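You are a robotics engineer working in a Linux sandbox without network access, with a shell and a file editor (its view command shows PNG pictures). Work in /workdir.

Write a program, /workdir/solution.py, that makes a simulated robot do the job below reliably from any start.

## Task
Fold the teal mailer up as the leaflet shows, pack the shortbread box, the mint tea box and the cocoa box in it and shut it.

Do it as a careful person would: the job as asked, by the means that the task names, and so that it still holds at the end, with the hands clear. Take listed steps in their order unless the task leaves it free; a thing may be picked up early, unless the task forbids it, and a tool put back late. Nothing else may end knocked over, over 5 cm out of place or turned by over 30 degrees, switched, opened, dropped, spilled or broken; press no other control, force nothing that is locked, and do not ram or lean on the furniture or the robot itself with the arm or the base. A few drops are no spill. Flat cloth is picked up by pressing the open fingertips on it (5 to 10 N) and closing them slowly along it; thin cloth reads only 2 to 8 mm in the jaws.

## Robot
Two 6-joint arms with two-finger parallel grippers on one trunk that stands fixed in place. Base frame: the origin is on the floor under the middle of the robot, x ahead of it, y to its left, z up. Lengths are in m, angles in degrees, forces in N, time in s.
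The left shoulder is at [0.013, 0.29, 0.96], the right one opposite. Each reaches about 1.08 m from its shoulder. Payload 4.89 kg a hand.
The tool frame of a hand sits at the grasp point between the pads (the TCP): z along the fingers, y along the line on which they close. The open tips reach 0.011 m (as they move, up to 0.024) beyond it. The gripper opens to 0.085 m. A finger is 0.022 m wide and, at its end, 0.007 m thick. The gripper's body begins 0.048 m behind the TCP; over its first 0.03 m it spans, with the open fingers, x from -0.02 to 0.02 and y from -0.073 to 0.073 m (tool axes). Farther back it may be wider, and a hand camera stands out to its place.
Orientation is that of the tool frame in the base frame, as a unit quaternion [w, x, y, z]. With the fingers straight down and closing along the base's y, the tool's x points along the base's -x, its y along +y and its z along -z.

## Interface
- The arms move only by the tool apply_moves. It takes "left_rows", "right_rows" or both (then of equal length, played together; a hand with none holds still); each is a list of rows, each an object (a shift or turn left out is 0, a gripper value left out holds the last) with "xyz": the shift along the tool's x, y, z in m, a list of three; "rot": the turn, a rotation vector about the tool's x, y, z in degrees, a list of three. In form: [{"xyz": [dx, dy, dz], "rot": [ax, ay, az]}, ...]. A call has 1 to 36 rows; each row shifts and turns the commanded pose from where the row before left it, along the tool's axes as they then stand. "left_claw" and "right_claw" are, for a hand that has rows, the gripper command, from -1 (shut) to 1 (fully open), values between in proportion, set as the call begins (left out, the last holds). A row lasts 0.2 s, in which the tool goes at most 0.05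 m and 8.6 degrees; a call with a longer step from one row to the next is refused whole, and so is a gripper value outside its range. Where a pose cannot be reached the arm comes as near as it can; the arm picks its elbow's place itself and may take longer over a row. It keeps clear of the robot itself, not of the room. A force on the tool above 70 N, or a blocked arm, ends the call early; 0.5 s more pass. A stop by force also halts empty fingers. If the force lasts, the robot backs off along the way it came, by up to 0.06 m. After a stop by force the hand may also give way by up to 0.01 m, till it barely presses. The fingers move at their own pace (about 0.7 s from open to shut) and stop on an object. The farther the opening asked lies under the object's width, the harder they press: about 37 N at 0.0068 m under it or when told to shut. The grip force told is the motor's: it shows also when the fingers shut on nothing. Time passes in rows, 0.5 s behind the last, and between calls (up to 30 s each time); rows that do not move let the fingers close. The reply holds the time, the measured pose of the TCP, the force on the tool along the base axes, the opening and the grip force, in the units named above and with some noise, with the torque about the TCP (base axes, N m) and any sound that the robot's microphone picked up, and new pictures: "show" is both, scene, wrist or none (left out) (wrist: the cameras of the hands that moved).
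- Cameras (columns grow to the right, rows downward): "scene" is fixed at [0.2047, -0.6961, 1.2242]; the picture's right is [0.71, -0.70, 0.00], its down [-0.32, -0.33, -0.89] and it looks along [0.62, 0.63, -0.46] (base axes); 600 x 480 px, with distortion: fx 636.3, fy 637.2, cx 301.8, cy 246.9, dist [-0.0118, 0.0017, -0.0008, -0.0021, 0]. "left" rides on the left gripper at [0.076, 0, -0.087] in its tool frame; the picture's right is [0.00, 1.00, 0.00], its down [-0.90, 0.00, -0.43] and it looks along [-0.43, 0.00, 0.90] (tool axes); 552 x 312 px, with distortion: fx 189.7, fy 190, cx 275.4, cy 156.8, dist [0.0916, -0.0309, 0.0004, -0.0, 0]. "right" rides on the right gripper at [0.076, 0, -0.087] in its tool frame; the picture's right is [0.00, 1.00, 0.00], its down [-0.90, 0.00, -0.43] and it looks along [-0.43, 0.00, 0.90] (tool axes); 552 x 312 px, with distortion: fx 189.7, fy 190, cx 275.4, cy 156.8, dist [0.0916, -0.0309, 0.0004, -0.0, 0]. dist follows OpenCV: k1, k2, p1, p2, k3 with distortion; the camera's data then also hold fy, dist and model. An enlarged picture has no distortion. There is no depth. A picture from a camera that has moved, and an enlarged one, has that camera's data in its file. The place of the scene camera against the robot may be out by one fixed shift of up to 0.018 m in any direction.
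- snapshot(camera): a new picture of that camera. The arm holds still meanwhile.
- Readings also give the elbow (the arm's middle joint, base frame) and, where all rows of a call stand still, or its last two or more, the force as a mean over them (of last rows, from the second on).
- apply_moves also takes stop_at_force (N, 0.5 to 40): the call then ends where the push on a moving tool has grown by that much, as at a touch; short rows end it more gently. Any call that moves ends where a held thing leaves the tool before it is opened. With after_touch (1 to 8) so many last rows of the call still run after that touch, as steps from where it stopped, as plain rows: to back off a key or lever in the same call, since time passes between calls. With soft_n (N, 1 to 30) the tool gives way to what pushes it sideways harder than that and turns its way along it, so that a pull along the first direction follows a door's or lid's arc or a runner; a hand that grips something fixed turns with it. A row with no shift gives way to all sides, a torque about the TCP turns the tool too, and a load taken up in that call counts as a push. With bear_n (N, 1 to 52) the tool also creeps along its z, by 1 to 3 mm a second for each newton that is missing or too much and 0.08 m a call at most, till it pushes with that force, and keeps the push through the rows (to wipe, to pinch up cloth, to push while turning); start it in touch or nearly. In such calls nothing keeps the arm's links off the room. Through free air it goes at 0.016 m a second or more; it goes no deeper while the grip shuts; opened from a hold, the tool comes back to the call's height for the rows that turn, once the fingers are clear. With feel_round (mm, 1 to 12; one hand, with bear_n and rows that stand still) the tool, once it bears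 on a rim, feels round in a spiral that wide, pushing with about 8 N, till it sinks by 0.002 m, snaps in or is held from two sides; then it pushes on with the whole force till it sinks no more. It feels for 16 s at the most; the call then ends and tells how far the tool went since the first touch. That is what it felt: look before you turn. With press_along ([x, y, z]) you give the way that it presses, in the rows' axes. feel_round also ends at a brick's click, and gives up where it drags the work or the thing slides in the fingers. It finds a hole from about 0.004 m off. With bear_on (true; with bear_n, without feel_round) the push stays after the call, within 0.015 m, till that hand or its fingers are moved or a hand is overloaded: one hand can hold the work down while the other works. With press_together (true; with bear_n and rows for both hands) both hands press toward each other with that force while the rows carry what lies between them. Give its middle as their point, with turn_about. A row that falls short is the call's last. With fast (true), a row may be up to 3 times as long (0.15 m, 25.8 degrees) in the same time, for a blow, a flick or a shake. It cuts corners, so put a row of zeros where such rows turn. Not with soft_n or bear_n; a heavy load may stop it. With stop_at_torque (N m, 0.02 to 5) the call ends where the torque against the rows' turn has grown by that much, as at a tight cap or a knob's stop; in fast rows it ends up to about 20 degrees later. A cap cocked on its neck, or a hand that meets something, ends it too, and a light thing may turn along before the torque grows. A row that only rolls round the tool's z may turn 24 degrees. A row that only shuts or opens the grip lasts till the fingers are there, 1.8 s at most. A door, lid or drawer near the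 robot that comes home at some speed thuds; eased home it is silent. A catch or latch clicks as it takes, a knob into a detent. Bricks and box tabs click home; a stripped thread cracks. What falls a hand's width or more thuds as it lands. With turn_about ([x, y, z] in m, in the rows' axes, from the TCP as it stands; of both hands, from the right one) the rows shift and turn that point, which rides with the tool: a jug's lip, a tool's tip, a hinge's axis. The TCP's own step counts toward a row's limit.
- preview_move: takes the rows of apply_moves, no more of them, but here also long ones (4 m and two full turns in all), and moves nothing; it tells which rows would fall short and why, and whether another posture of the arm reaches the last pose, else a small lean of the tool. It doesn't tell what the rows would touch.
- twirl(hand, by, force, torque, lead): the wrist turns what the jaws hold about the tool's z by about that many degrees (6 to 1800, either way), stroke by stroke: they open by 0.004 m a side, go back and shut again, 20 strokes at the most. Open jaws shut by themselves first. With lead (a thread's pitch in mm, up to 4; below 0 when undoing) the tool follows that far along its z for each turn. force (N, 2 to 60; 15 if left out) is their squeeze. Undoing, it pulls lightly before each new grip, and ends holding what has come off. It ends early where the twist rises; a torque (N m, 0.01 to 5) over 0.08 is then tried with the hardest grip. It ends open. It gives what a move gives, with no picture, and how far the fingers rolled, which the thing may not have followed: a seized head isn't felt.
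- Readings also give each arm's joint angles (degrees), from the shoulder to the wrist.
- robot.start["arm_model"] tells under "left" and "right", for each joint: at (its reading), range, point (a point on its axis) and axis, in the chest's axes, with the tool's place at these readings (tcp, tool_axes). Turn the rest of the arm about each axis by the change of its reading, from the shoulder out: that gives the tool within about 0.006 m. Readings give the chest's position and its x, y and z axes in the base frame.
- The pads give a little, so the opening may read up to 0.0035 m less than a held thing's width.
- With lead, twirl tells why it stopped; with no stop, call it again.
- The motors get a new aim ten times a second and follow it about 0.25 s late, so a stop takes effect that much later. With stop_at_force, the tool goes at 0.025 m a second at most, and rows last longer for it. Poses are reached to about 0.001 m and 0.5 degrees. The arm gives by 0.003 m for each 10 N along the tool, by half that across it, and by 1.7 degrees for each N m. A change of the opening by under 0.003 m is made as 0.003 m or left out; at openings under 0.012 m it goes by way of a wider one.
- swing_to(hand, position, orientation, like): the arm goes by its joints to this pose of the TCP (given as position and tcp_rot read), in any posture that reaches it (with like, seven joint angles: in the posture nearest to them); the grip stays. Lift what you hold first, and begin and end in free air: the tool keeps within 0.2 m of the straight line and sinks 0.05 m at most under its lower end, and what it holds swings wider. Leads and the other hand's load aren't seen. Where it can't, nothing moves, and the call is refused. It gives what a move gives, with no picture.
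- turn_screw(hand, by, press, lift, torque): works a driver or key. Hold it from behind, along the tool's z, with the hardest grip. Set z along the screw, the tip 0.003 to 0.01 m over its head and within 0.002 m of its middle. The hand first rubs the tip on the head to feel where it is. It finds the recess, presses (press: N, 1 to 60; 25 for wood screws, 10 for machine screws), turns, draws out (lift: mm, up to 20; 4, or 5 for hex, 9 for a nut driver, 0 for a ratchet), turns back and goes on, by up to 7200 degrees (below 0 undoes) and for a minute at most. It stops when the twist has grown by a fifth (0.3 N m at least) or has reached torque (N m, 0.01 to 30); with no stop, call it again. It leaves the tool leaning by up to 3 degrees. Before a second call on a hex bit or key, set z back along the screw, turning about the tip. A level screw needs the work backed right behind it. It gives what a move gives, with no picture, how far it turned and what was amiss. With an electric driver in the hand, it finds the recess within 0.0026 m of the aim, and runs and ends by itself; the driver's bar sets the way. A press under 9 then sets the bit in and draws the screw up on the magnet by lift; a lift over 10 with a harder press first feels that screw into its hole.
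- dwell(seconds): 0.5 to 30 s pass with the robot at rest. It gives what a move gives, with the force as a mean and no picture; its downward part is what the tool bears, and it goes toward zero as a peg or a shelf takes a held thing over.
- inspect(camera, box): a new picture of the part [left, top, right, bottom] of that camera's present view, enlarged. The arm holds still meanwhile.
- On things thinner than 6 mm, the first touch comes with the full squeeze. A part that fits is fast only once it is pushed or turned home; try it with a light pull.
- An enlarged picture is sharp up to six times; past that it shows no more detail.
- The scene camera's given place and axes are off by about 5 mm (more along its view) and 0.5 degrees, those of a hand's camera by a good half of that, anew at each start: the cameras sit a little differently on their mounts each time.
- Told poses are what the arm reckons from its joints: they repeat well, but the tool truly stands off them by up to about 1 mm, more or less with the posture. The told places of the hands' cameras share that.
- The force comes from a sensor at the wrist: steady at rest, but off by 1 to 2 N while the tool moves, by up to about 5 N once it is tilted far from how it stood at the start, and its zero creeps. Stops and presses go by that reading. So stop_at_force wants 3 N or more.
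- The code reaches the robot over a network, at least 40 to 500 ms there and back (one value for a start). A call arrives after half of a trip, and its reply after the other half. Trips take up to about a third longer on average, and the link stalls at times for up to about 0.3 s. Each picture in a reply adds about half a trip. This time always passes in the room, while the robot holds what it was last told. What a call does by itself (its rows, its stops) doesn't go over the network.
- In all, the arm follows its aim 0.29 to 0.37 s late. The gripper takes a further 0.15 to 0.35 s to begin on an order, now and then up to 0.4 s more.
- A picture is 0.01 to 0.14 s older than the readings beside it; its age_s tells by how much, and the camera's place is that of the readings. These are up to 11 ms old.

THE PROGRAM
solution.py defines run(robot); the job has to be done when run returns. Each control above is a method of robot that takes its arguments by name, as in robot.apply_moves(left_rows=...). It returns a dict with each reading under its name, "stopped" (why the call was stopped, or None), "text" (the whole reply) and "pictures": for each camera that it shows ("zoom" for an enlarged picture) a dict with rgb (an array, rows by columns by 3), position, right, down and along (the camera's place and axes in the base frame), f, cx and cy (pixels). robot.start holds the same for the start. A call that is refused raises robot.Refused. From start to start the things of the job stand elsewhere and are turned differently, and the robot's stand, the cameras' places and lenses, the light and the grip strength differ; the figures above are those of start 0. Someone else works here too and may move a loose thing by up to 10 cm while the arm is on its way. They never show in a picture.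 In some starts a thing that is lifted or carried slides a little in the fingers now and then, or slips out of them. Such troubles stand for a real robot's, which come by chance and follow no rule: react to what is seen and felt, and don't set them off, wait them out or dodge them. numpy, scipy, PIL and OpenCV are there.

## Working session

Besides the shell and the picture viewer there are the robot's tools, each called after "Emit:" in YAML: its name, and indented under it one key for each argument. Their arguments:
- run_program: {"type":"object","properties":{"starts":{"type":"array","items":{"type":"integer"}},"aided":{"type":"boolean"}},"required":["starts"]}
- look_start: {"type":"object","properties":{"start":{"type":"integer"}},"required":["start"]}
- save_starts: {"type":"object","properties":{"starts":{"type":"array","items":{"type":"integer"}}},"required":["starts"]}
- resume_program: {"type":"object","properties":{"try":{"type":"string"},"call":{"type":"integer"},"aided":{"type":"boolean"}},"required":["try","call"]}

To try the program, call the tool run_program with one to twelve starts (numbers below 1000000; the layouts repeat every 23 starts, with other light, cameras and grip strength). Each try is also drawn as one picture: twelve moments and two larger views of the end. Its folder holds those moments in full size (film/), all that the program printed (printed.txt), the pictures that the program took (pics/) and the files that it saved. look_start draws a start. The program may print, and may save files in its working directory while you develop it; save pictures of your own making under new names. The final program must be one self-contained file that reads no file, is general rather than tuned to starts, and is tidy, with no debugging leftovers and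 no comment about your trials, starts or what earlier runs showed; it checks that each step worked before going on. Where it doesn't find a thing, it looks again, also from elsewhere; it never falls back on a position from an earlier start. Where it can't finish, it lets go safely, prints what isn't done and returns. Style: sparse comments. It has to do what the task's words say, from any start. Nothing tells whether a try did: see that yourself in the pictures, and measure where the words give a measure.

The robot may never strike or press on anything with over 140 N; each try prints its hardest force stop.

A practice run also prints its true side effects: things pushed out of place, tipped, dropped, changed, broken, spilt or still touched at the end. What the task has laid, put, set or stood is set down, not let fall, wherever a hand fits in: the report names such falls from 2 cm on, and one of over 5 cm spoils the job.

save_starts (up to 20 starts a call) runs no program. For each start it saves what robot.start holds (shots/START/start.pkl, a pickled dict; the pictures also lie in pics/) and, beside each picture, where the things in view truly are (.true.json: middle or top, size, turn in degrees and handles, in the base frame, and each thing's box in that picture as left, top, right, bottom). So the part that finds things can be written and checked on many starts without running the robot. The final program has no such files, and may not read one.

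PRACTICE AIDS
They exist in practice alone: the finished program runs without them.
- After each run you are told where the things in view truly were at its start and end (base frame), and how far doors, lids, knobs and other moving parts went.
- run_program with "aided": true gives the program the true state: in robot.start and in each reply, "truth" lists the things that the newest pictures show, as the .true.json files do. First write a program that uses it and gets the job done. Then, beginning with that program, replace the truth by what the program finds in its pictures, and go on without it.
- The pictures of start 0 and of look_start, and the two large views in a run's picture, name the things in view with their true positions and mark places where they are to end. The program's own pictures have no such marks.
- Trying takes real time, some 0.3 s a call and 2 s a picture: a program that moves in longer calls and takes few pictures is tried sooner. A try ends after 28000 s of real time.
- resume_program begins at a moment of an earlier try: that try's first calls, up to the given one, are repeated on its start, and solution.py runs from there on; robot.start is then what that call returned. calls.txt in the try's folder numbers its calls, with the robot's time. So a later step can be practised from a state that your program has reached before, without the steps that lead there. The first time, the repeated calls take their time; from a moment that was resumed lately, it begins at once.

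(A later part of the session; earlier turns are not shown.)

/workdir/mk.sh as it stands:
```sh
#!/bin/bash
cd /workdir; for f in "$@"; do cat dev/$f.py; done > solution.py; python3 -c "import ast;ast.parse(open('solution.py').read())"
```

```bash
cd /workdir; for d in runs/049_*; do echo == $d; grep -E 'cage|felt|slid |locate' $d/log.txt | cut -c1-130 | awk '/slid/{printf "   s%s %s %s z %s/%s %s", $3,$4,$6,$9,$12,$13; next}{print ""; printf "%s",$0}' | cut -c1-330; echo; done
```

```text
== runs/049_start12

  65.9 cage        43.5 43
  73.0 felt        {1: -0.1, -1: 0.0} [-0.6, 0.2, 5.0] [-0.7, 1.2, 7.1]   s{1: -0.2, 0.4} z 6.1]/0.4] None   s{1: -0.2, 0.6} z 5.8]/0.3] None   s{1: -0.2, 0.6} z 5.8]/0.7] None   s{1: 0.0, -0.1} z 6.5]/2.9] None   s{1: -3.3, -0.4} z 0.3]/3.4] None   s{1: -0.5, 0.0} z 0.1]/2.9] None
  99.6 locate      [606.2, -42.3, -88.4] err [-1.8, -1.3, -0.4] 0.98
  99.6 cage        2.75 2
 106.2 felt        {1: 0.0, -1: -2.4} [-2.0, -0.5, 6.2] [-0.2, 0.2, 0.8]   s{1: -0.2, -0.5} z 0.3]/0.1] None
 111.8 locate      [601.4, -41.4, -90.4] err [-1.6, -1.4, -0.4] 0.99

== runs/049_start13

  70.8 cage        50.25 74
  77.5 felt        {1: 0.9, -1: -0.1} [-1.5, -0.5, 5.5] [-1.0, 0.8, 4.6]   s{1: 0.6, -1.9} z 5.1]/-1.1] None   s{1: 0.6, 0.7} z 5.8]/-1.0] None   s{1: 0.5, 2.6} z 6.7]/5.3] None
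  95.0 locate      [699.5, -70.1, 57.8] err [1.5, -0.1, -0.2] 0.96
  95.0 cage        32.25 56
 101.5 felt        {1: 0.7, -1: -2.7} [-1.2, -0.2, 5.3] [0.2, 0.3, -0.4]   s{1: 0.4, -0.1} z 6.6]/-1.1] None   s{1: 0.4, -0.1} z 7.8]/-1.4] None   s{1: -2.3, -0.2} z 0.5]/-0.6] None   s{1: 0.1, -0.2} z 0.1]/-0.3] None
 124.0 locate      [649.9, -73.8, -24.7] err [1.9, 0.2, 0.3] 0.96
 124.0 cage        28.5 28
 130.9 felt        {1: 0.7, -1: -2.3} [-2.4, -0.8, 8.3] [-0.2, 0.4, -1.0]   s{1: 0.5, 1.2} z 3.1]/-0.6] None   s{1: 0.3, -0.2} z 3.2]/-0.4] None   s{1: 0.3, -0.3} z 2.7]/-0.9] None   s{1: -0.5, -0.2} z 0.2]/-0.8] None
 149.8 locate      [609.1, -41.0, -89.3] err [1.1, -0.0, -0.3] 0.98
 149.8 cage        2.75 2
 156.4 felt        {1: 0.5, -1: -1.9} [-2.3, -0.7, 9.3] [0.1, -0.3, -0.4]   s{1: 0.6, -0.8} z 3.2]/-0.3] None
 162.3 locate      [606.2, -41.1, -90.3] err [1.2, -0.1, -0.3] 0.98

== runs/049_start17

  77.9 cage        30.25 54
  85.3 felt        {1: 0.1, -1: 0.4} [-1.7, 0.0, 6.5] [-1.6, 0.4, 6.4]   s{1: 0.3, 0.5} z 2.5]/0.0] None   s{1: 0.4, 0.3} z 3.0]/0.2] None   s{1: 0.6, 0.2} z 3.4]/0.4] None   s{1: 0.4, -0.2} z 3.6]/0.0] None
 105.6 locate      [659.5, 7.4, -154.1] err [-0.5, 0.4, -0.1] 0.98
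 105.6 cage        27.5 27
 111.7 felt        {1: -1.9, -1: 0.2} [0.0, 0.3, 0.6] [-2.8, 1.0, 8.8]   s{1: 1.6, 0.5} z 0.0]/3.2] None   s{1: 0.2, 0.3} z 0.7]/3.8] None   s{1: 0.3, -0.6} z 3.6]/0.8] None   s{1: 0.3, -0.5} z 2.7]/0.5] None
 128.8 locate      [609.4, -39.2, -91.9] err [-0.6, 0.8, 0.1] 0.98
 128.8 cage        2.75 2
 134.8 felt        {1: -2.9, -1: 0.5} [0.2, 0.5, -0.1] [-2.5, 1.0, 7.6]   s{1: -0.5, 0.2} z 0.2]/3.6] None
 140.4 locate      [604.5, -40.5, -90.1] err [-0.5, 0.5, -0.1] 0.98

== runs/049_start19

 101.7 cage        13.75 13
 108.2 felt        {1: 0.0, -1: -0.1} [-1.8, -0.8, 9.8] [0.5, 0.5, 4.7]   s{1: 0.0, 0.0} z 5.0]/6.0] None   s{1: -1.7, 0.1} z -0.7]/6.0] None
 120.9 locate      [610.7, -40.4, -88.3] err [-0.3, -0.4, -0.3] 0.98
 120.9 cage        2.75 2
 129.0 felt        {1: 0.1, -1: -2.3} [-1.6, -0.2, 5.4] [1.0, 0.7, 0.5]   s{1: 0.0, 0.4} z 6.1]/0.7] None
 135.6 locate      [606.9, -38.6, -90.1] err [-0.1, -0.6, -0.1] 0.98

== runs/049_start4

  59.3 cage        43.25 67
  67.5 felt        {1: -0.2, -1: -0.4} [-1.3, -0.2, 6.0] [-1.1, 0.0, 3.5]   s{1: -0.1, -0.1} z 2.7]/5.9] None   s{1: 0.1, -0.2} z 0.2]/5.7] None   s{1: 0.1, -0.2} z 3.4]/5.9] None   s{1: -0.3, -1.5} z 3.8]/0.1] None   s{1: -0.3, -1.3} z 3.3]/0.9] None   s{1: -0.1, -1.6} z 3.4]/0.6] None
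  98.6 locate      [659.9, 7.8, -154.4] err [-0.1, -1.2, -0.4] 0.97
  98.6 cage        27.5 27
 106.4 felt        {1: -2.5, -1: -0.1} [0.5, -0.3, 0.4] [-2.5, 0.7, 7.2]   s{1: 0.4, -0.4} z 0.0]/3.5] None   s{1: 0.0, -0.1} z 3.8]/3.9] None   s{1: -0.1, -1.4} z 3.9]/0.0] None   s{1: 0.0, 0.0} z 2.7]/0.5] None
 125.8 locate      [610.5, -39.6, -92.0] err [-0.5, -0.6, 0.0] 0.98
 125.8 cage        2.75 2
 133.6 felt        {1: -3.7, -1: -0.4} [0.4, -0.2, -0.1] [-2.0, 0.4, 5.3]   s{1: -1.7, 0.0} z -0.5]/5.7] None
 140.3 locate      [605.4, -41.7, -89.7] err [-0.6, -0.7, 0.3] 0.97

== runs/049_start9

  80.4 cage        49.25 73
  86.8 felt        {1: -2.7, -1: -0.7} [-0.1, 0.5, 0.0] [-0.8, 0.6, 4.2]   s{1: 1.3, -0.6} z 1.3]/-0.1] None   s{1: 0.8, -0.5} z 1.1]/-0.1] None   s{1: 2.9, -0.3} z 11.1]/0.2] None
 103.7 locate      [752.2, -49.1, 130.6] err [0.2, 0.9, -0.4] 0.98
 103.7 cage        32.25 56
 111.3 felt        {1: 0.0, -1: -0.6} [-1.8, 0.3, 4.8] [-0.4, 0.3, 4.3]   s{1: 0.1, -0.6} z 6.7]/5.0] None   s{1: 0.1, -0.5} z 6.2]/5.0] None   s{1: 0.2, -2.3} z 8.7]/-0.1] None   s{1: 0.0, -1.9} z 9.4]/0.4] None
 133.2 locate      [658.5, -0.5, -156.6] err [-0.5, 0.5, 0.4] 0.97
 133.2 cage        28.5 28
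 139.7 felt        {1: -2.1, -1: -0.7} [-0.8, 0.2, 0.2] [-1.3, 0.4, 5.4]   s{1: 1.2, -0.4} z -0.1]/2.7] None   s{1: -0.1, -0.5} z 2.1]/3.2] None   s{1: 0.2, -0.6} z 2.8]/3.8] None   s{1: -0.1, -1.3} z 2.9]/0.0] None
 157.7 locate      [608.3, -39.1, -91.0] err [-0.7, 0.9, 0.0] 0.98
 157.7 cage        2.75 2
 164.1 felt        {1: -1.6, -1: -0.6} [-0.2, 0.2, 0.3] [-0.8, 0.5, 4.6]   s{1: -0.1, -0.5} z -0.2]/2.1] None
 169.6 locate      [604.2, -40.1, -89.5] err [-0.8, 0.9, 0.5] 0.98
```

```bash
cd /workdir && ./mk.sh core shape see eyes port fold shut job dbg t7 && cp -r dev old/dev_050
```

```text
(no output)
```

Emit:
run_program:
  starts: [27,31,32,34,36,37,38,39,41,42]
  aided: true

```text
start 27: the program ran to its end; ended at 949 s after 397 calls; force stops 0; side effects: none; picture: runs/050_start27/film.png
truly, at the start (base frame, m): teal mailer middle [0.864, -0.104, 0.741], turned 127.0 degrees; shortbread box middle [0.666, -0.47, 0.755], turned 80.0 degrees; teal mailer inside top [0.861, -0.107, 0.743], turned 127.0 degrees; mint tea box middle [0.907, 0.115, 0.758], turned -88.0 degrees; cocoa box middle [0.867, -0.407, 0.757], turned 103.0 degrees; teal mailer right inner wall middle [0.751, 0.046, 0.742], turned to 0.0 degrees (shut 90.0, open 0.0); teal mailer tuck flap middle [0.658, -0.26, 0.741], turned to 0.0 degrees (shut 90.0, open 0.0); teal mailer right wall top middle [0.77, 0.02, 0.742], turned to 0.0 degrees (shut 90.0, open 0.0); teal mailer right back ear middle [0.725, -0.064, 0.741], turned to 0.0 degrees (shut 90.0, open 0.0); teal mailer right outer wall middle [0.79, -0.006, 0.742], turned to 0.0 degrees (shut 90.0, open 0.0); teal mailer right lid wing middle [0.661, -0.128, 0.742], turned to 0.0 degrees (shut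 90.0, open 0.0); teal mailer left lid wing middle [0.786, -0.294, 0.741], turned to 0.0 degrees (shut 90.0, open 0.0); teal mailer lid middle [0.724, -0.21, 0.741], turned to -0.0 degrees (shut 90.0, open 0.0); teal mailer right front ear middle [0.864, 0.041, 0.741], turned to -0.0 degrees (shut 90.0, open 0.0); teal mailer back wall middle [0.794, -0.158, 0.741], turned to -0.0 degrees (shut 90.0, open 0.0); teal mailer left back ear middle [0.865, -0.25, 0.741], turned to 0.0 degrees (shut 90.0, open 0.0)
truly, at the end (base frame, m): teal mailer middle [0.689, -0.037, 0.741], turned -89.0 degrees; teal mailer right wall top middle [0.691, -0.127, 0.8], turned to 94.7 degrees (shut 90.0, open 0.0); teal mailer left wall top middle [0.687, 0.053, 0.8], turned to 92.8 degrees (shut 90.0, open 0.0); teal mailer right outer wall middle [0.691, -0.131, 0.771], turned to 89.6 degrees (shut 90.0, open 0.0); teal mailer left outer wall middle [0.686, 0.056, 0.771], turned to 89.5 degrees (shut 90.0, open 0.0); teal mailer right lid wing middle [0.69, -0.117, 0.777], turned to 96.0 degrees (shut 90.0, open 0.0); teal mailer left inner wall middle [0.687, 0.049, 0.771], turned to 86.5 degrees (shut 90.0, open 0.0); teal mailer lid middle [0.689, -0.037, 0.799], turned to 90.2 degrees (shut 90.0, open 0.0); teal mailer tuck flap middle [0.632, -0.039, 0.772], turned to 89.4 degrees (shut 90.0, open 0.0); teal mailer front wall middle [0.629, -0.039, 0.771], turned to 89.2 degrees (shut 90.0, open 0.0); teal mailer back wall middle [0.747, -0.036, 0.771], turned to 91.2 degrees (shut 90.0, open 0.0)
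truly, parts that move: teal mailer right inner wall turns from 90 (shut) to 0 (open) degrees: 0 at the start, 0 to 108 on the way, 85.3 at the end; teal mailer tuck flap turns from 90 (shut) to 0 (open) degrees: 0 at the start, -1.3 to 111.2 on the way, 89.4 at the end; teal mailer right wall top turns from 90 (shut) to 0 (open) degrees: 0 at the start, 0 to 115.1 on the way, 94.7 at the end; teal mailer right back ear turns from 90 (shut) to 0 (open) degrees: 0 at the start, -66.1 to 168.3 on the way, 89.5 at the end; teal mailer right outer wall turns from 90 (shut) to 0 (open) degrees: 0 at the start, -0.4 to 90.5 on the way, 89.6 at the end; teal mailer right lid wing turns from 90 (shut) to 0 (open) degrees: 0 at the start, 0 to 163 on the way, 96 at the end; teal mailer left lid wing turns from 90 (shut) to 0 (open) degrees: 0 at the start, 0 to 160.3 on the way, 94.4 at the end; teal mailer lid turns from 90 (shut) to 0 (open) degrees: -0 at the start, -36.5 to 90.2 on the way, 90.2 at the end
The mailer is folded, packed and shut.

start 31: the program ran to its end; ended at 927 s after 420 calls; force stops 0; side effects: none; picture: runs/050_start31/film.png
truly, at the start (base frame, m): teal mailer middle [0.766, -0.25, 0.741], turned -62.0 degrees; shortbread box middle [0.749, -0.476, 0.755], turned 170.0 degrees; teal mailer inside top [0.769, -0.248, 0.743], turned -62.0 degrees; mint tea box middle [0.839, 0.258, 0.758], turned -38.0 degrees; cocoa box middle [0.983, -0.348, 0.757], turned 75.0 degrees; teal mailer left inner wall middle [0.676, -0.084, 0.741], turned to 0.0 degrees (shut 90.0, open 0.0); teal mailer left wall top middle [0.692, -0.112, 0.741], turned to 0.0 degrees (shut 90.0, open 0.0); teal mailer right front ear middle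 [0.744, -0.393, 0.741], turned to -0.0 degrees (shut 90.0, open 0.0); teal mailer left outer wall middle [0.707, -0.141, 0.741], turned to -0.0 degrees (shut 90.0, open 0.0); teal mailer left back ear middle [0.787, -0.106, 0.741], turned to 0.0 degrees (shut 90.0, open 0.0); teal mailer left front ear middle [0.634, -0.189, 0.741], turned to -0.0 degrees (shut 90.0, open 0.0); teal mailer front wall middle [0.688, -0.291, 0.741], turned to 0.0 degrees (shut 90.0, open 0.0); teal mailer left lid wing middle [0.872, -0.075, 0.741], turned to 0.0 degrees (shut 90.0, open 0.0); teal mailer right wall top middle [0.839, -0.387, 0.741], turned to 0.0 degrees (shut 90.0, open 0.0); teal mailer right outer wall middle [0.824, -0.358, 0.741], turned to -0.0 degrees (shut 90.0, open 0.0); teal mailer right inner wall middle [0.855, -0.415, 0.741], turned to 0.0 degrees (shut 90.0, open 0.0)
truly, at the end (base frame, m): teal mailer middle [0.738, -0.042, 0.741], turned -88.0 degrees; teal mailer left wall top middle [0.734, 0.048, 0.8], turned to 94.0 degrees (shut 90.0, open 0.0); teal mailer right wall top middle [0.742, -0.132, 0.8], turned to 92.9 degrees (shut 90.0, open 0.0); teal mailer left outer wall middle [0.734, 0.051, 0.771], turned to 89.5 degrees (shut 90.0, open 0.0); teal mailer right outer wall middle [0.742, -0.136, 0.771], turned to 89.5 degrees (shut 90.0, open 0.0); teal mailer left inner wall middle [0.735, 0.044, 0.771], turned to 85.3 degrees (shut 90.0, open 0.0); teal mailer right lid wing middle [0.741, -0.122, 0.778], turned to 94.5 degrees (shut 90.0, open 0.0); teal mailer right inner wall middle [0.741, -0.128, 0.771], turned to 86.4 degrees (shut 90.0, open 0.0); teal mailer lid middle [0.739, -0.042, 0.799], turned to 90.7 degrees (shut 90.0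, open 0.0); teal mailer tuck flap middle [0.682, -0.044, 0.772], turned to 88.9 degrees (shut 90.0, open 0.0); teal mailer front wall middle [0.679, -0.045, 0.771], turned to 89.6 degrees (shut 90.0, open 0.0)
truly, parts that move: teal mailer left inner wall turns from 90 (shut) to 0 (open) degrees: 0 at the start, 0 to 108.8 on the way, 85.3 at the end; teal mailer left wall top turns from 90 (shut) to 0 (open) degrees: 0 at the start, 0 to 115.3 on the way, 94 at the end; teal mailer right front ear turns from 90 (shut) to 0 (open) degrees: -0 at the start, -71.3 to 171.3 on the way, 89.5 at the end; teal mailer left outer wall turns from 90 (shut) to 0 (open) degrees: -0 at the start, -0.1 to 90.5 on the way, 89.5 at the end; teal mailer left back ear turns from 90 (shut) to 0 (open) degrees: 0 at the start, -68.6 to 164.1 on the way, 89.5 at the end; teal mailer left front ear turns from 90 (shut) to 0 (open) degrees: -0 at the start, -71.3 to 171 on the way, 89.5 at the end; teal mailer front wall turns from 90 (shut) to 0 (open) degrees: 0 at the start, -0.9 to 158.9 on the way, 89.6 at the end; teal mailer left lid wing turns from 90 (shut) to 0 (open) degrees: 0 at the start, 0 to 161.6 on the way, 95 at the end
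The mailer is folded, packed and shut.

start 32: the program ran to its end; ended at 951 s after 413 calls; force stops 0; side effects: none; picture: runs/050_start32/film.png
truly, at the start (base frame, m): teal mailer middle [0.735, -0.183, 0.741], turned 107.0 degrees; shortbread box middle [0.722, -0.429, 0.755], turned 161.0 degrees; teal mailer inside top [0.732, -0.184, 0.743], turned 107.0 degrees; mint tea box middle [0.846, 0.077, 0.758], turned -36.0 degrees; cocoa box middle [0.951, -0.381, 0.757], turned 152.0 degrees; teal mailer right inner wall middle [0.681, -0.002, 0.741], turned to 0.0 degrees (shut 90.0, open 0.0); teal mailer right wall top middle [0.69, -0.033, 0.741], turned to 0.0 degrees (shut 90.0, open 0.0); teal mailer right outer wall middle [0.7, -0.065, 0.741], turned to -0.0 degrees (shut 90.0, open 0.0); teal mailer left lid wing middle [0.597, -0.333, 0.741], turned to 0.0 degrees (shut 90.0, open 0.0); teal mailer right back ear middle [0.618, -0.097, 0.741], turned to 0.0 degrees (shut 90.0, open 0.0); teal mailer right front ear middle [0.785, -0.046, 0.741], turned to -0.0 degrees (shut 90.0, open 0.0); teal mailer tuck flap middle [0.488, -0.258, 0.741], turned to -0.0 degrees (shut 90.0, open 0.0); teal mailer lid middle [0.568, -0.234, 0.741], turned to -0.0 degrees (shut 90.0, open 0.0); teal mailer left back ear middle [0.686, -0.319, 0.741], turned to 0.0 degrees (shut 90.0, open 0.0); teal mailer right lid wing middle [0.536, -0.135, 0.741], turned to 0.0 degrees (shut 90.0, open 0.0); teal mailer back wall middle [0.651, -0.208, 0.741], turned to -0.0 degrees (shut 90.0, open 0.0)
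truly, at the end (base frame, m): teal mailer middle [0.692, -0.041, 0.741], turned -89.0 degrees; teal mailer left wall top middle [0.691, 0.049, 0.8], turned to 93.7 degrees (shut 90.0, open 0.0); teal mailer right wall top middle [0.694, -0.131, 0.8], turned to 94.0 degrees (shut 90.0, open 0.0); teal mailer left outer wall middle [0.691, 0.053, 0.771], turned to 89.6 degrees (shut 90.0, open 0.0); teal mailer right outer wall middle [0.694, -0.134, 0.771], turned to 89.6 degrees (shut 90.0, open 0.0); teal mailer left inner wall middle [0.691, 0.045, 0.771], turned to 85.7 degrees (shut 90.0, open 0.0); teal mailer right lid wing middle [0.693, -0.121, 0.777], turned to 96.3 degrees (shut 90.0, open 0.0); teal mailer lid middle [0.693, -0.041, 0.799], turned to 90.3 degrees (shut 90.0, open 0.0); teal mailer tuck flap middle [0.636, -0.042, 0.772], turned to 89.3 degrees (shut 90.0, open 0.0); teal mailer front wall middle [0.633, -0.042, 0.771], turned to 89.3 degrees (shut 90.0, open 0.0)
truly, parts that move: teal mailer right inner wall turns from 90 (shut) to 0 (open) degrees: 0 at the start, 0 to 98.6 on the way, 85.3 at the end; teal mailer right wall top turns from 90 (shut) to 0 (open) degrees: 0 at the start, -0.2 to 112.3 on the way, 94 at the end; teal mailer right outer wall turns from 90 (shut) to 0 (open) degrees: -0 at the start, -2.6 to 90.4 on the way, 89.6 at the end; teal mailer left lid wing turns from 90 (shut) to 0 (open) degrees: 0 at the start, -0.1 to 162.5 on the way, 95.7 at the end; teal mailer right back ear turns from 90 (shut) to 0 (open) degrees: 0 at the start, -68.2 to 165.7 on the way, 89.5 at the end; teal mailer right front ear turns from 90 (shut) to 0 (open) degrees: -0 at the start, -72.9 to 168.2 on the way, 89.5 at the end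; teal mailer tuck flap turns from 90 (shut) to 0 (open) degrees: -0 at the start, -1.1 to 111.8 on the way, 89.3 at the end; teal mailer lid turns from 90 (shut) to 0 (open) degrees: -0 at the start, -36.7 to 90.3 on the way, 90.3 at the end
The mailer is folded, packed and shut.

start 34: the program ran to its end; ended at 855 s after 390 calls; force stops 0; side effects: none; picture: runs/050_start34/film.png
truly, at the start (base frame, m): teal mailer middle [0.775, -0.03, 0.741], turned -140.0 degrees; shortbread box middle [0.801, -0.342, 0.755], turned -152.0 degrees; teal mailer inside top [0.778, -0.033, 0.743], turned -140.0 degrees; mint tea box middle [0.839, 0.232, 0.758], turned -80.0 degrees; cocoa box middle [0.934, -0.412, 0.757], turned -135.0 degrees; teal mailer right inner wall middle [0.632, -0.152, 0.741], turned to 0.0 degrees (shut 90.0, open 0.0); teal mailer right wall top middle [0.656, -0.131, 0.741], turned to 0.0 degrees (shut 90.0, open 0.0); teal mailer right outer wall middle [0.681, -0.109, 0.741], turned to -0.0 degrees (shut 90.0, open 0.0); teal mailer right back ear middle [0.743, -0.171, 0.741], turned to 0.0 degrees (shut 90.0, open 0.0); teal mailer front wall middle [0.718, 0.037, 0.741], turned to 0.0 degrees (shut 90.0, open 0.0); teal mailer right front ear middle [0.63, -0.038, 0.741], turned to -0.0 degrees (shut 90.0, open 0.0); teal mailer right lid wing middle [0.81, -0.232, 0.741], turned to 0.0 degrees (shut 90.0, open 0.0); teal mailer left front ear middle [0.807, 0.112, 0.741], turned to -0.0 degrees (shut 90.0, open 0.0); teal mailer left outer wall middle [0.869, 0.05, 0.741], turned to -0.0 degrees (shut 90.0, open 0.0)
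truly, at the end (base frame, m): teal mailer middle [0.685, -0.038, 0.741], turned -90.0 degrees; teal mailer right wall top middle [0.686, -0.128, 0.8], turned to 94.6 degrees (shut 90.0, open 0.0); teal mailer left wall top middle [0.685, 0.052, 0.8], turned to 92.9 degrees (shut 90.0, open 0.0); teal mailer right outer wall middle [0.686, -0.131, 0.771], turned to 89.6 degrees (shut 90.0, open 0.0); teal mailer left outer wall middle [0.685, 0.056, 0.771], turned to 89.5 degrees (shut 90.0, open 0.0); teal mailer right lid wing middle [0.686, -0.118, 0.777], turned to 95.2 degrees (shut 90.0, open 0.0); teal mailer right inner wall middle [0.686, -0.124, 0.771], turned to 85.1 degrees (shut 90.0, open 0.0); teal mailer left inner wall middle [0.685, 0.049, 0.771], turned to 86.4 degrees (shut 90.0, open 0.0); teal mailer lid middle [0.686, -0.038, 0.799], turned to 90.3 degrees (shut 90.0, open 0.0); teal mailer tuck flap middle [0.629, -0.038, 0.771], turned to 89.3 degrees (shut 90.0, open 0.0); teal mailer front wall middle [0.626, -0.038, 0.771], turned to 89.2 degrees (shut 90.0, open 0.0); teal mailer back wall middle [0.744, -0.038, 0.771], turned to 91.2 degrees (shut 90.0, open 0.0)
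truly, parts that move: teal mailer right inner wall turns from 90 (shut) to 0 (open) degrees: 0 at the start, 0 to 100.9 on the way, 85.1 at the end; teal mailer right wall top turns from 90 (shut) to 0 (open) degrees: 0 at the start, 0 to 115.7 on the way, 94.6 at the end; teal mailer right outer wall turns from 90 (shut) to 0 (open) degrees: -0 at the start, -0 to 90.5 on the way, 89.6 at the end; teal mailer right back ear turns from 90 (shut) to 0 (open) degrees: 0 at the start, -67.5 to 165.2 on the way, 89.5 at the end; teal mailer front wall turns from 90 (shut) to 0 (open) degrees: 0 at the start, -1.4 to 160.3 on the way, 89.2 at the end; teal mailer right front ear turns from 90 (shut) to 0 (open) degrees: -0 at the start, -74.3 to 171.3 on the way, 89.5 at the end; teal mailer right lid wing turns from 90 (shut) to 0 (open) degrees: 0 at the start, 0 to 162 on the way, 95.2 at the end; teal mailer left front ear turns from 90 (shut) to 0 (open) degrees: -0 at the start, -76 to 168 on the way, 89.6 at the end
The mailer is folded, packed and shut.

start 36: the program ran to its end; ended at 932 s after 389 calls; force stops 0; side effects: none; picture: runs/050_start36/film.png
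truly, at the start (base frame, m): teal mailer middle [0.84, -0.057, 0.741], turned 89.0 degrees; shortbread box middle [0.925, -0.35, 0.755], turned 73.0 degrees; teal mailer inside top [0.836, -0.057, 0.743], turned 89.0 degrees; mint tea box middle [1.001, 0.193, 0.758], turned -64.0 degrees; cocoa box middle [0.665, -0.282, 0.757], turned -165.0 degrees; teal mailer right lid wing middle [0.665, 0.05, 0.741], turned to 0.0 degrees (shut 90.0, open 0.0); teal mailer right back ear middle [0.755, 0.061, 0.741], turned to 0.0 degrees (shut 90.0, open 0.0); teal mailer right inner wall middle [0.843, 0.131, 0.741], turned to 0.0 degrees (shut 90.0, open 0.0); teal mailer right wall top middle [0.843, 0.099, 0.741], turned to 0.0 degrees (shut 90.0, open 0.0); teal mailer right outer wall middle [0.842, 0.066, 0.741], turned to -0.0 degrees (shut 90.0, open 0.0); teal mailer left lid wing middle [0.662, -0.158, 0.741], turned to 0.0 degrees (shut 90.0, open 0.0); teal mailer left inner wall middle [0.837, -0.245, 0.741], turned to 0.0 degrees (shut 90.0, open 0.0); teal mailer left back ear middle [0.751, -0.172, 0.741], turned to 0.0 degrees (shut 90.0, open 0.0); teal mailer left wall top middle [0.837, -0.213, 0.741], turned to 0.0 degrees (shut 90.0, open 0.0); teal mailer lid middle [0.665, -0.054, 0.741], turned to -0.0 degrees (shut 90.0, open 0.0); teal mailer left outer wall middle [0.838, -0.18, 0.741], turned to -0.0 degrees (shut 90.0, open 0.0)
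truly, at the end (base frame, m): teal mailer middle [0.682, -0.038, 0.741], turned -91.0 degrees; teal mailer right wall top middle [0.681, -0.129, 0.8], turned to 94.1 degrees (shut 90.0, open 0.0); teal mailer left wall top middle [0.684, 0.052, 0.8], turned to 93.7 degrees (shut 90.0, open 0.0); teal mailer right outer wall middle [0.681, -0.132, 0.771], turned to 89.6 degrees (shut 90.0, open 0.0); teal mailer left outer wall middle [0.684, 0.055, 0.771], turned to 89.6 degrees (shut 90.0, open 0.0); teal mailer right lid wing middle [0.681, -0.118, 0.777], turned to 95.0 degrees (shut 90.0, open 0.0); teal mailer right inner wall middle [0.681, -0.125, 0.771], turned to 85.9 degrees (shut 90.0, open 0.0); teal mailer left inner wall middle [0.684, 0.048, 0.771], turned to 86.1 degrees (shut 90.0, open 0.0); teal mailer lid middle [0.683, -0.038, 0.799], turned to 90.5 degrees (shut 90.0, open 0.0); teal mailer front wall middle [0.623, -0.037, 0.771], turned to 89.2 degrees (shut 90.0, open 0.0); teal mailer tuck flap middle [0.626, -0.037, 0.771], turned to 89.1 degrees (shut 90.0, open 0.0); teal mailer back wall middle [0.741, -0.039, 0.771], turned to 91.2 degrees (shut 90.0, open 0.0)
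truly, parts that move: teal mailer right lid wing turns from 90 (shut) to 0 (open) degrees: 0 at the start, 0 to 161.2 on the way, 95 at the end; teal mailer right back ear turns from 90 (shut) to 0 (open) degrees: 0 at the start, -68.5 to 165.9 on the way, 89.5 at the end; teal mailer right inner wall turns from 90 (shut) to 0 (open) degrees: 0 at the start, 0 to 108.6 on the way, 85.9 at the end; teal mailer right wall top turns from 90 (shut) to 0 (open) degrees: 0 at the start, 0 to 114.3 on the way, 94.1 at the end; teal mailer right outer wall turns from 90 (shut) to 0 (open) degrees: -0 at the start, -0 to 90.6 on the way, 89.6 at the end; teal mailer left lid wing turns from 90 (shut) to 0 (open) degrees: 0 at the start, 0 to 161.2 on the way, 95 at the end; teal mailer left inner wall turns from 90 (shut) to 0 (open) degrees: 0 at the start, 0 to 109.2 on the way, 86.1 at the end; teal mailer left back ear turns from 90 (shut) to 0 (open) degrees: 0 at the start, -68.5 to 166.1 on the way, 89.5 at the end
The mailer is folded, packed and shut.

start 37: the program ran to its end; ended at 885 s after 387 calls; force stops 0; side effects: none; picture: runs/050_start37/film.png
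truly, at the start (base frame, m): teal mailer middle [0.683, -0.177, 0.741], turned -113.0 degrees; shortbread box middle [0.72, -0.407, 0.755], turned 42.0 degrees; teal mailer inside top [0.687, -0.178, 0.743], turned -113.0 degrees; mint tea box middle [0.96, 0.175, 0.758], turned -144.0 degrees; cocoa box middle [0.86, -0.431, 0.757], turned -46.0 degrees; teal mailer left front ear middle [0.648, -0.036, 0.741], turned to -0.0 degrees (shut 90.0, open 0.0); teal mailer right inner wall middle [0.61, -0.35, 0.741], turned to 0.0 degrees (shut 90.0, open 0.0); teal mailer right wall top middle [0.622, -0.32, 0.741], turned to 0.0 degrees (shut 90.0, open 0.0); teal mailer right front ear middle [0.558, -0.249, 0.741], turned to -0.0 degrees (shut 90.0, open 0.0); teal mailer left inner wall middle [0.757, -0.003, 0.741], turned to 0.0 degrees (shut 90.0, open 0.0); teal mailer right outer wall middle [0.635, -0.29, 0.741], turned to -0.0 degrees (shut 90.0, open 0.0); teal mailer left wall top middle [0.744, -0.033, 0.741], turned to 0.0 degrees (shut 90.0, open 0.0); teal mailer left outer wall middle [0.731, -0.063, 0.741], turned to -0.0 degrees (shut 90.0, open 0.0); teal mailer right back ear middle [0.718, -0.317, 0.741], turned to 0.0 degrees (shut 90.0, open 0.0); teal mailer front wall middle [0.602, -0.142, 0.741], turned to 0.0 degrees (shut 90.0, open 0.0); teal mailer left back ear middle [0.809, -0.104, 0.741], turned to 0.0 degrees (shut 90.0, open 0.0)
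truly, at the end (base frame, m): teal mailer middle [0.688, -0.039, 0.741], turned -89.0 degrees; teal mailer right wall top middle [0.689, -0.129, 0.8], turned to 94.3 degrees (shut 90.0, open 0.0); teal mailer left wall top middle [0.687, 0.051, 0.8], turned to 94.7 degrees (shut 90.0, open 0.0); teal mailer right outer wall middle [0.689, -0.133, 0.771], turned to 89.6 degrees (shut 90.0, open 0.0); teal mailer left outer wall middle [0.687, 0.055, 0.771], turned to 89.6 degrees (shut 90.0, open 0.0); teal mailer right inner wall middle [0.689, -0.125, 0.771], turned to 85.0 degrees (shut 90.0, open 0.0); teal mailer right lid wing middle [0.689, -0.119, 0.777], turned to 95.1 degrees (shut 90.0, open 0.0); teal mailer left inner wall middle [0.687, 0.047, 0.771], turned to 84.6 degrees (shut 90.0, open 0.0); teal mailer lid middle [0.689, -0.039, 0.798], turned to 91.0 degrees (shut 90.0, open 0.0); teal mailer front wall middle [0.629, -0.04, 0.771], turned to 89.2 degrees (shut 90.0, open 0.0); teal mailer tuck flap middle [0.632, -0.04, 0.77], turned to 88.6 degrees (shut 90.0, open 0.0); teal mailer back wall middle [0.747, -0.038, 0.771], turned to 91.2 degrees (shut 90.0, open 0.0)
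truly, parts that move: teal mailer left front ear turns from 90 (shut) to 0 (open) degrees: -0 at the start, -75.1 to 168.4 on the way, 89.5 at the end; teal mailer right inner wall turns from 90 (shut) to 0 (open) degrees: 0 at the start, 0 to 98.1 on the way, 85 at the end; teal mailer right wall top turns from 90 (shut) to 0 (open) degrees: 0 at the start, 0 to 114 on the way, 94.3 at the end; teal mailer right front ear turns from 90 (shut) to 0 (open) degrees: -0 at the start, -72.3 to 169.5 on the way, 89.5 at the end; teal mailer left inner wall turns from 90 (shut) to 0 (open) degrees: 0 at the start, 0 to 98.4 on the way, 84.6 at the end; teal mailer right outer wall turns from 90 (shut) to 0 (open) degrees: -0 at the start, -0 to 90.5 on the way, 89.6 at the end; teal mailer left wall top turns from 90 (shut) to 0 (open) degrees: 0 at the start, 0 to 114.9 on the way, 94.7 at the end; teal mailer left outer wall turns from 90 (shut) to 0 (open) degrees: -0 at the start, -0.1 to 90.5 on the way, 89.6 at the end
The mailer is folded, packed and shut.

start 38: the program ran to its end; ended at 953 s after 354 calls; force stops 0; side effects: none; picture: runs/050_start38/film.png
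truly, at the start (base frame, m): teal mailer middle [0.678, -0.146, 0.741], turned -78.0 degrees; shortbread box middle [0.931, -0.444, 0.755], turned -47.0 degrees; teal mailer inside top [0.682, -0.145, 0.743], turned -78.0 degrees; mint tea box middle [0.925, 0.164, 0.758], turned -79.0 degrees; cocoa box middle [0.924, -0.301, 0.757], turned 23.0 degrees; teal mailer left inner wall middle [0.64, 0.038, 0.741], turned to 0.0 degrees (shut 90.0, open 0.0); teal mailer left wall top middle [0.647, 0.007, 0.741], turned to 0.0 degrees (shut 90.0, open 0.0); teal mailer left outer wall middle [0.653, -0.026, 0.741], turned to -0.0 degrees (shut 90.0, open 0.0); teal mailer right inner wall middle [0.716, -0.33, 0.741], turned to 0.0 degrees (shut 90.0, open 0.0); teal mailer left front ear middle [0.569, -0.05, 0.741], turned to -0.0 degrees (shut 90.0, open 0.0); teal mailer left back ear middle [0.74, -0.015, 0.741], turned to 0.0 degrees (shut 90.0, open 0.0); teal mailer right front ear middle [0.616, -0.277, 0.741], turned to -0.0 degrees (shut 90.0, open 0.0); teal mailer right wall top middle [0.71, -0.299, 0.741], turned to 0.0 degrees (shut 90.0, open 0.0); teal mailer right outer wall middle [0.703, -0.266, 0.741], turned to -0.0 degrees (shut 90.0, open 0.0); teal mailer left lid wing middle [0.83, -0.009, 0.741], turned to 0.0 degrees (shut 90.0, open 0.0); teal mailer front wall middle [0.592, -0.164, 0.741], turned to 0.0 degrees (shut 90.0, open 0.0)
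truly, at the end (base frame, m): teal mailer middle [0.69, -0.04, 0.741], turned -90.0 degrees; teal mailer right wall top middle [0.69, -0.13, 0.8], turned to 94.3 degrees (shut 90.0, open 0.0); teal mailer left wall top middle [0.69, 0.05, 0.8], turned to 94.3 degrees (shut 90.0, open 0.0); teal mailer right outer wall middle [0.69, -0.134, 0.771], turned to 89.6 degrees (shut 90.0, open 0.0); teal mailer left outer wall middle [0.69, 0.053, 0.771], turned to 89.6 degrees (shut 90.0, open 0.0); teal mailer right lid wing middle [0.69, -0.12, 0.777], turned to 95.0 degrees (shut 90.0, open 0.0); teal mailer right inner wall middle [0.69, -0.127, 0.771], turned to 85.0 degrees (shut 90.0, open 0.0); teal mailer left inner wall middle [0.69, 0.046, 0.771], turned to 85.4 degrees (shut 90.0, open 0.0); teal mailer lid middle [0.69, -0.04, 0.799], turned to 90.2 degrees (shut 90.0, open 0.0); teal mailer tuck flap middle [0.634, -0.04, 0.772], turned to 89.4 degrees (shut 90.0, open 0.0); teal mailer front wall middle [0.631, -0.04, 0.771], turned to 89.2 degrees (shut 90.0, open 0.0); teal mailer back wall middle [0.748, -0.04, 0.771], turned to 91.2 degrees (shut 90.0, open 0.0)
truly, parts that move: teal mailer left inner wall turns from 90 (shut) to 0 (open) degrees: 0 at the start, 0 to 108.7 on the way, 85.4 at the end; teal mailer left wall top turns from 90 (shut) to 0 (open) degrees: 0 at the start, 0 to 115.8 on the way, 94.3 at the end; teal mailer left outer wall turns from 90 (shut) to 0 (open) degrees: -0 at the start, -0 to 90.6 on the way, 89.6 at the end; teal mailer right inner wall turns from 90 (shut) to 0 (open) degrees: 0 at the start, 0 to 98.3 on the way, 85 at the end; teal mailer left front ear turns from 90 (shut) to 0 (open) degrees: -0 at the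 start, -75.6 to 168.8 on the way, 89.6 at the end; teal mailer left back ear turns from 90 (shut) to 0 (open) degrees: 0 at the start, -68.4 to 166.1 on the way, 89.5 at the end; teal mailer right front ear turns from 90 (shut) to 0 (open) degrees: -0 at the start, -73.2 to 167.5 on the way, 89.5 at the end; teal mailer right wall top turns from 90 (shut) to 0 (open) degrees: 0 at the start, 0 to 115.1 on the way, 94.3 at the end
The mailer is folded, packed and shut.

start 39: the program ran to its end; ended at 928 s after 368 calls; force stops 0; side effects: none; picture: runs/050_start39/film.png
truly, at the start (base frame, m): teal mailer middle [0.746, -0.184, 0.741], turned 36.0 degrees; shortbread box middle [0.782, -0.44, 0.755], turned 122.0 degrees; teal mailer inside top [0.744, -0.181, 0.743], turned 36.0 degrees; mint tea box middle [0.914, 0.12, 0.758], turned -88.0 degrees; cocoa box middle [0.968, -0.314, 0.757], turned 21.0 degrees; teal mailer tuck flap middle [0.592, 0.024, 0.741], turned to -0.0 degrees (shut 90.0, open 0.0); teal mailer lid middle [0.642, -0.043, 0.741], turned to -0.0 degrees (shut 90.0, open 0.0); teal mailer left lid wing middle [0.558, -0.104, 0.741], turned to 0.0 degrees (shut 90.0, open 0.0); teal mailer right lid wing middle [0.725, 0.019, 0.741], turned to 0.0 degrees (shut 90.0, open 0.0); teal mailer left inner wall middle [0.594, -0.296, 0.741], turned to 0.0 degrees (shut 90.0, open 0.0); teal mailer left wall top middle [0.62, -0.277, 0.741], turned to 0.0 degrees (shut 90.0, open 0.0); teal mailer back wall middle [0.693, -0.113, 0.741], turned to -0.0 degrees (shut 90.0, open 0.0); teal mailer left outer wall middle [0.647, -0.257, 0.741], turned to -0.0 degrees (shut 90.0, open 0.0); teal mailer left back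 ear middle [0.601, -0.183, 0.741], turned to 0.0 degrees (shut 90.0, open 0.0); teal mailer left front ear middle [0.704, -0.323, 0.741], turned to -0.0 degrees (shut 90.0, open 0.0); teal mailer right back ear middle [0.788, -0.045, 0.741], turned to 0.0 degrees (shut 90.0, open 0.0)
truly, at the end (base frame, m): teal mailer middle [0.688, -0.037, 0.741], turned -89.0 degrees; teal mailer left wall top middle [0.687, 0.053, 0.8], turned to 93.6 degrees (shut 90.0, open 0.0); teal mailer right wall top middle [0.689, -0.128, 0.8], turned to 94.0 degrees (shut 90.0, open 0.0); teal mailer left outer wall middle [0.687, 0.056, 0.771], turned to 89.6 degrees (shut 90.0, open 0.0); teal mailer right outer wall middle [0.689, -0.131, 0.771], turned to 89.6 degrees (shut 90.0, open 0.0); teal mailer left inner wall middle [0.687, 0.049, 0.771], turned to 85.8 degrees (shut 90.0, open 0.0); teal mailer right lid wing middle [0.688, -0.117, 0.777], turned to 94.9 degrees (shut 90.0, open 0.0); teal mailer right inner wall middle [0.689, -0.124, 0.771], turned to 85.8 degrees (shut 90.0, open 0.0); teal mailer lid middle [0.688, -0.037, 0.799], turned to 90.2 degrees (shut 90.0, open 0.0); teal mailer tuck flap middle [0.631, -0.038, 0.772], turned to 89.4 degrees (shut 90.0, open 0.0); teal mailer front wall middle [0.628, -0.038, 0.771], turned to 89.2 degrees (shut 90.0, open 0.0); teal mailer back wall middle [0.746, -0.037, 0.771], turned to 91.2 degrees (shut 90.0, open 0.0)
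truly, parts that move: teal mailer tuck flap turns from 90 (shut) to 0 (open) degrees: -0 at the start, -1.5 to 112.5 on the way, 89.4 at the end; teal mailer lid turns from 90 (shut) to 0 (open) degrees: -0 at the start, -36.6 to 90.2 on the way, 90.2 at the end; teal mailer left lid wing turns from 90 (shut) to 0 (open) degrees: 0 at the start, 0 to 163.2 on the way, 96.2 at the end; teal mailer right lid wing turns from 90 (shut) to 0 (open) degrees: 0 at the start, 0 to 161.1 on the way, 94.9 at the end; teal mailer left inner wall turns from 90 (shut) to 0 (open) degrees: 0 at the start, -0.1 to 100.6 on the way, 85.8 at the end; teal mailer left wall top turns from 90 (shut) to 0 (open) degrees: 0 at the start, -0.1 to 113.5 on the way, 93.6 at the end; teal mailer back wall turns from 90 (shut) to 0 (open) degrees: -0 at the start, -0.5 to 157.2 on the way, 91.2 at the end; teal mailer left outer wall turns from 90 (shut) to 0 (open) degrees: -0 at the start, -0.7 to 90.5 on the way, 89.6 at the end
The mailer is folded, packed and shut.

start 41: the program ran to its end; ended at 945 s after 380 calls; force stops 0; side effects: none; picture: runs/050_start41/film.png
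truly, at the start (base frame, m): teal mailer middle [0.736, -0.063, 0.741], turned -65.0 degrees; shortbread box middle [1.002, -0.323, 0.755], turned 83.0 degrees; teal mailer inside top [0.74, -0.062, 0.743], turned -65.0 degrees; mint tea box middle [0.978, 0.244, 0.758], turned -76.0 degrees; cocoa box middle [0.828, -0.35, 0.757], turned 100.0 degrees; teal mailer left inner wall middle [0.657, 0.107, 0.741], turned to 0.0 degrees (shut 90.0, open 0.0); teal mailer left wall top middle [0.671, 0.078, 0.741], turned to 0.0 degrees (shut 90.0, open 0.0); teal mailer left outer wall middle [0.685, 0.048, 0.741], turned to -0.0 degrees (shut 90.0, open 0.0); teal mailer left front ear middle [0.608, 0.005, 0.741], turned to -0.0 degrees (shut 90.0, open 0.0); teal mailer right front ear middle [0.706, -0.205, 0.741], turned to -0.0 degrees (shut 90.0, open 0.0); teal mailer left back ear middle [0.767, 0.078, 0.741], turned to 0.0 degrees (shut 90.0, open 0.0); teal mailer right inner wall middle [0.815, -0.234, 0.741], turned to 0.0 degrees (shut 90.0, open 0.0); teal mailer right wall top middle [0.801, -0.205, 0.741], turned to 0.0 degrees (shut 90.0, open 0.0); teal mailer right outer wall middle [0.788, -0.175, 0.741], turned to -0.0 degrees (shut 90.0, open 0.0); teal mailer front wall middle [0.656, -0.1, 0.741], turned to 0.0 degrees (shut 90.0, open 0.0); teal mailer left lid wing middle [0.853, 0.105, 0.741], turned to 0.0 degrees (shut 90.0, open 0.0)
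truly, at the end (base frame, m): teal mailer middle [0.691, -0.043, 0.741], turned -90.0 degrees; teal mailer right wall top middle [0.69, -0.133, 0.8], turned to 94.5 degrees (shut 90.0, open 0.0); teal mailer left wall top middle [0.691, 0.048, 0.8], turned to 94.3 degrees (shut 90.0, open 0.0); teal mailer right outer wall middle [0.69, -0.136, 0.771], turned to 89.6 degrees (shut 90.0, open 0.0); teal mailer left outer wall middle [0.691, 0.051, 0.771], turned to 89.6 degrees (shut 90.0, open 0.0); teal mailer right lid wing middle [0.69, -0.123, 0.778], turned to 95.1 degrees (shut 90.0, open 0.0); teal mailer left inner wall middle [0.691, 0.044, 0.771], turned to 85.0 degrees (shut 90.0, open 0.0); teal mailer lid middle [0.691, -0.043, 0.799], turned to 90.0 degrees (shut 90.0, open 0.0); teal mailer tuck flap middle [0.634, -0.042, 0.772], turned to 89.6 degrees (shut 90.0, open 0.0); teal mailer front wall middle [0.631, -0.042, 0.771], turned to 89.2 degrees (shut 90.0, open 0.0); teal mailer back wall middle [0.749, -0.043, 0.771], turned to 91.2 degrees (shut 90.0, open 0.0)
truly, parts that move: teal mailer left inner wall turns from 90 (shut) to 0 (open) degrees: 0 at the start, 0 to 99.6 on the way, 85 at the end; teal mailer left wall top turns from 90 (shut) to 0 (open) degrees: 0 at the start, -0.1 to 110.5 on the way, 94.3 at the end; teal mailer left outer wall turns from 90 (shut) to 0 (open) degrees: -0 at the start, -0.1 to 90.5 on the way, 89.6 at the end; teal mailer left front ear turns from 90 (shut) to 0 (open) degrees: -0 at the start, -74.2 to 168.3 on the way, 89.5 at the end; teal mailer right front ear turns from 90 (shut) to 0 (open) degrees: -0 at the start, -74.2 to 170.2 on the way, 89.5 at the end; teal mailer left back ear turns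 from 90 (shut) to 0 (open) degrees: 0 at the start, -68.2 to 165.4 on the way, 89.5 at the end; teal mailer right inner wall turns from 90 (shut) to 0 (open) degrees: 0 at the start, 0 to 99.8 on the way, 84.8 at the end; teal mailer right wall top turns from 90 (shut) to 0 (open) degrees: 0 at the start, 0 to 115.5 on the way, 94.5 at the end
The mailer is folded, packed and shut.

start 42: the program ran to its end; ended at 902 s after 367 calls; force stops 0; side effects: none; picture: runs/050_start42/film.png
truly, at the start (base frame, m): teal mailer middle [0.722, -0.105, 0.741], turned -92.0 degrees; shortbread box middle [0.722, -0.376, 0.755], turned -18.0 degrees; teal mailer inside top [0.726, -0.105, 0.743], turned -92.0 degrees; mint tea box middle [0.832, 0.192, 0.758], turned 29.0 degrees; cocoa box middle [0.966, -0.348, 0.757], turned -90.0 degrees; teal mailer right inner wall middle [0.714, -0.293, 0.741], turned to 0.0 degrees (shut 90.0, open 0.0); teal mailer right wall top middle [0.716, -0.261, 0.741], turned to 0.0 degrees (shut 90.0, open 0.0); teal mailer right front ear middle [0.63, -0.217, 0.741], turned to -0.0 degrees (shut 90.0, open 0.0); teal mailer right outer wall middle [0.717, -0.228, 0.741], turned to -0.0 degrees (shut 90.0, open 0.0); teal mailer left front ear middle [0.64, 0.014, 0.741], turned to -0.0 degrees (shut 90.0, open 0.0); teal mailer left inner wall middle [0.73, 0.083, 0.741], turned to 0.0 degrees (shut 90.0, open 0.0); teal mailer left wall top middle [0.729, 0.051, 0.741], turned to 0.0 degrees (shut 90.0, open 0.0); teal mailer right back ear middle [0.805, -0.225, 0.741], turned to 0.0 degrees (shut 90.0, open 0.0); teal mailer left outer wall middle [0.727, 0.018, 0.741], turned to -0.0 degrees (shut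 90.0, open 0.0); teal mailer front wall middle [0.634, -0.101, 0.741], turned to 0.0 degrees (shut 90.0, open 0.0); teal mailer left back ear middle [0.814, 0.007, 0.741], turned to 0.0 degrees (shut 90.0, open 0.0)
truly, at the end (base frame, m): teal mailer middle [0.684, -0.039, 0.741], turned -89.0 degrees; teal mailer right wall top middle [0.686, -0.13, 0.8], turned to 94.6 degrees (shut 90.0, open 0.0); teal mailer left wall top middle [0.683, 0.051, 0.8], turned to 93.8 degrees (shut 90.0, open 0.0); teal mailer right outer wall middle [0.686, -0.133, 0.771], turned to 89.6 degrees (shut 90.0, open 0.0); teal mailer left outer wall middle [0.683, 0.054, 0.771], turned to 89.6 degrees (shut 90.0, open 0.0); teal mailer right inner wall middle [0.685, -0.126, 0.771], turned to 85.4 degrees (shut 90.0, open 0.0); teal mailer left inner wall middle [0.683, 0.047, 0.771], turned to 85.5 degrees (shut 90.0, open 0.0); teal mailer right lid wing middle [0.685, -0.119, 0.777], turned to 97.0 degrees (shut 90.0, open 0.0); teal mailer left lid wing middle [0.683, 0.04, 0.777], turned to 97.2 degrees (shut 90.0, open 0.0); teal mailer lid middle [0.684, -0.039, 0.798], turned to 91.1 degrees (shut 90.0, open 0.0); teal mailer front wall middle [0.625, -0.04, 0.771], turned to 89.2 degrees (shut 90.0, open 0.0); teal mailer tuck flap middle [0.628, -0.04, 0.77], turned to 88.5 degrees (shut 90.0, open 0.0)
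truly, parts that move: teal mailer right inner wall turns from 90 (shut) to 0 (open) degrees: 0 at the start, 0 to 109.6 on the way, 85.4 at the end; teal mailer right wall top turns from 90 (shut) to 0 (open) degrees: 0 at the start, 0 to 113.9 on the way, 94.6 at the end; teal mailer right front ear turns from 90 (shut) to 0 (open) degrees: -0 at the start, -72.7 to 170.6 on the way, 89.5 at the end; teal mailer right outer wall turns from 90 (shut) to 0 (open) degrees: -0 at the start, -0.1 to 90.3 on the way, 89.6 at the end; teal mailer left front ear turns from 90 (shut) to 0 (open) degrees: -0 at the start, -73.7 to 169.1 on the way, 89.5 at the end; teal mailer left inner wall turns from 90 (shut) to 0 (open) degrees: 0 at the start, 0 to 98.9 on the way, 85.5 at the end; teal mailer left wall top turns from 90 (shut) to 0 (open) degrees: 0 at the start, 0 to 110.1 on the way, 93.8 at the end; teal mailer right back ear turns from 90 (shut) to 0 (open) degrees: 0 at the start, -70.8 to 164.7 on the way, 89.5 at the end
The mailer is folded, packed and shut.
```

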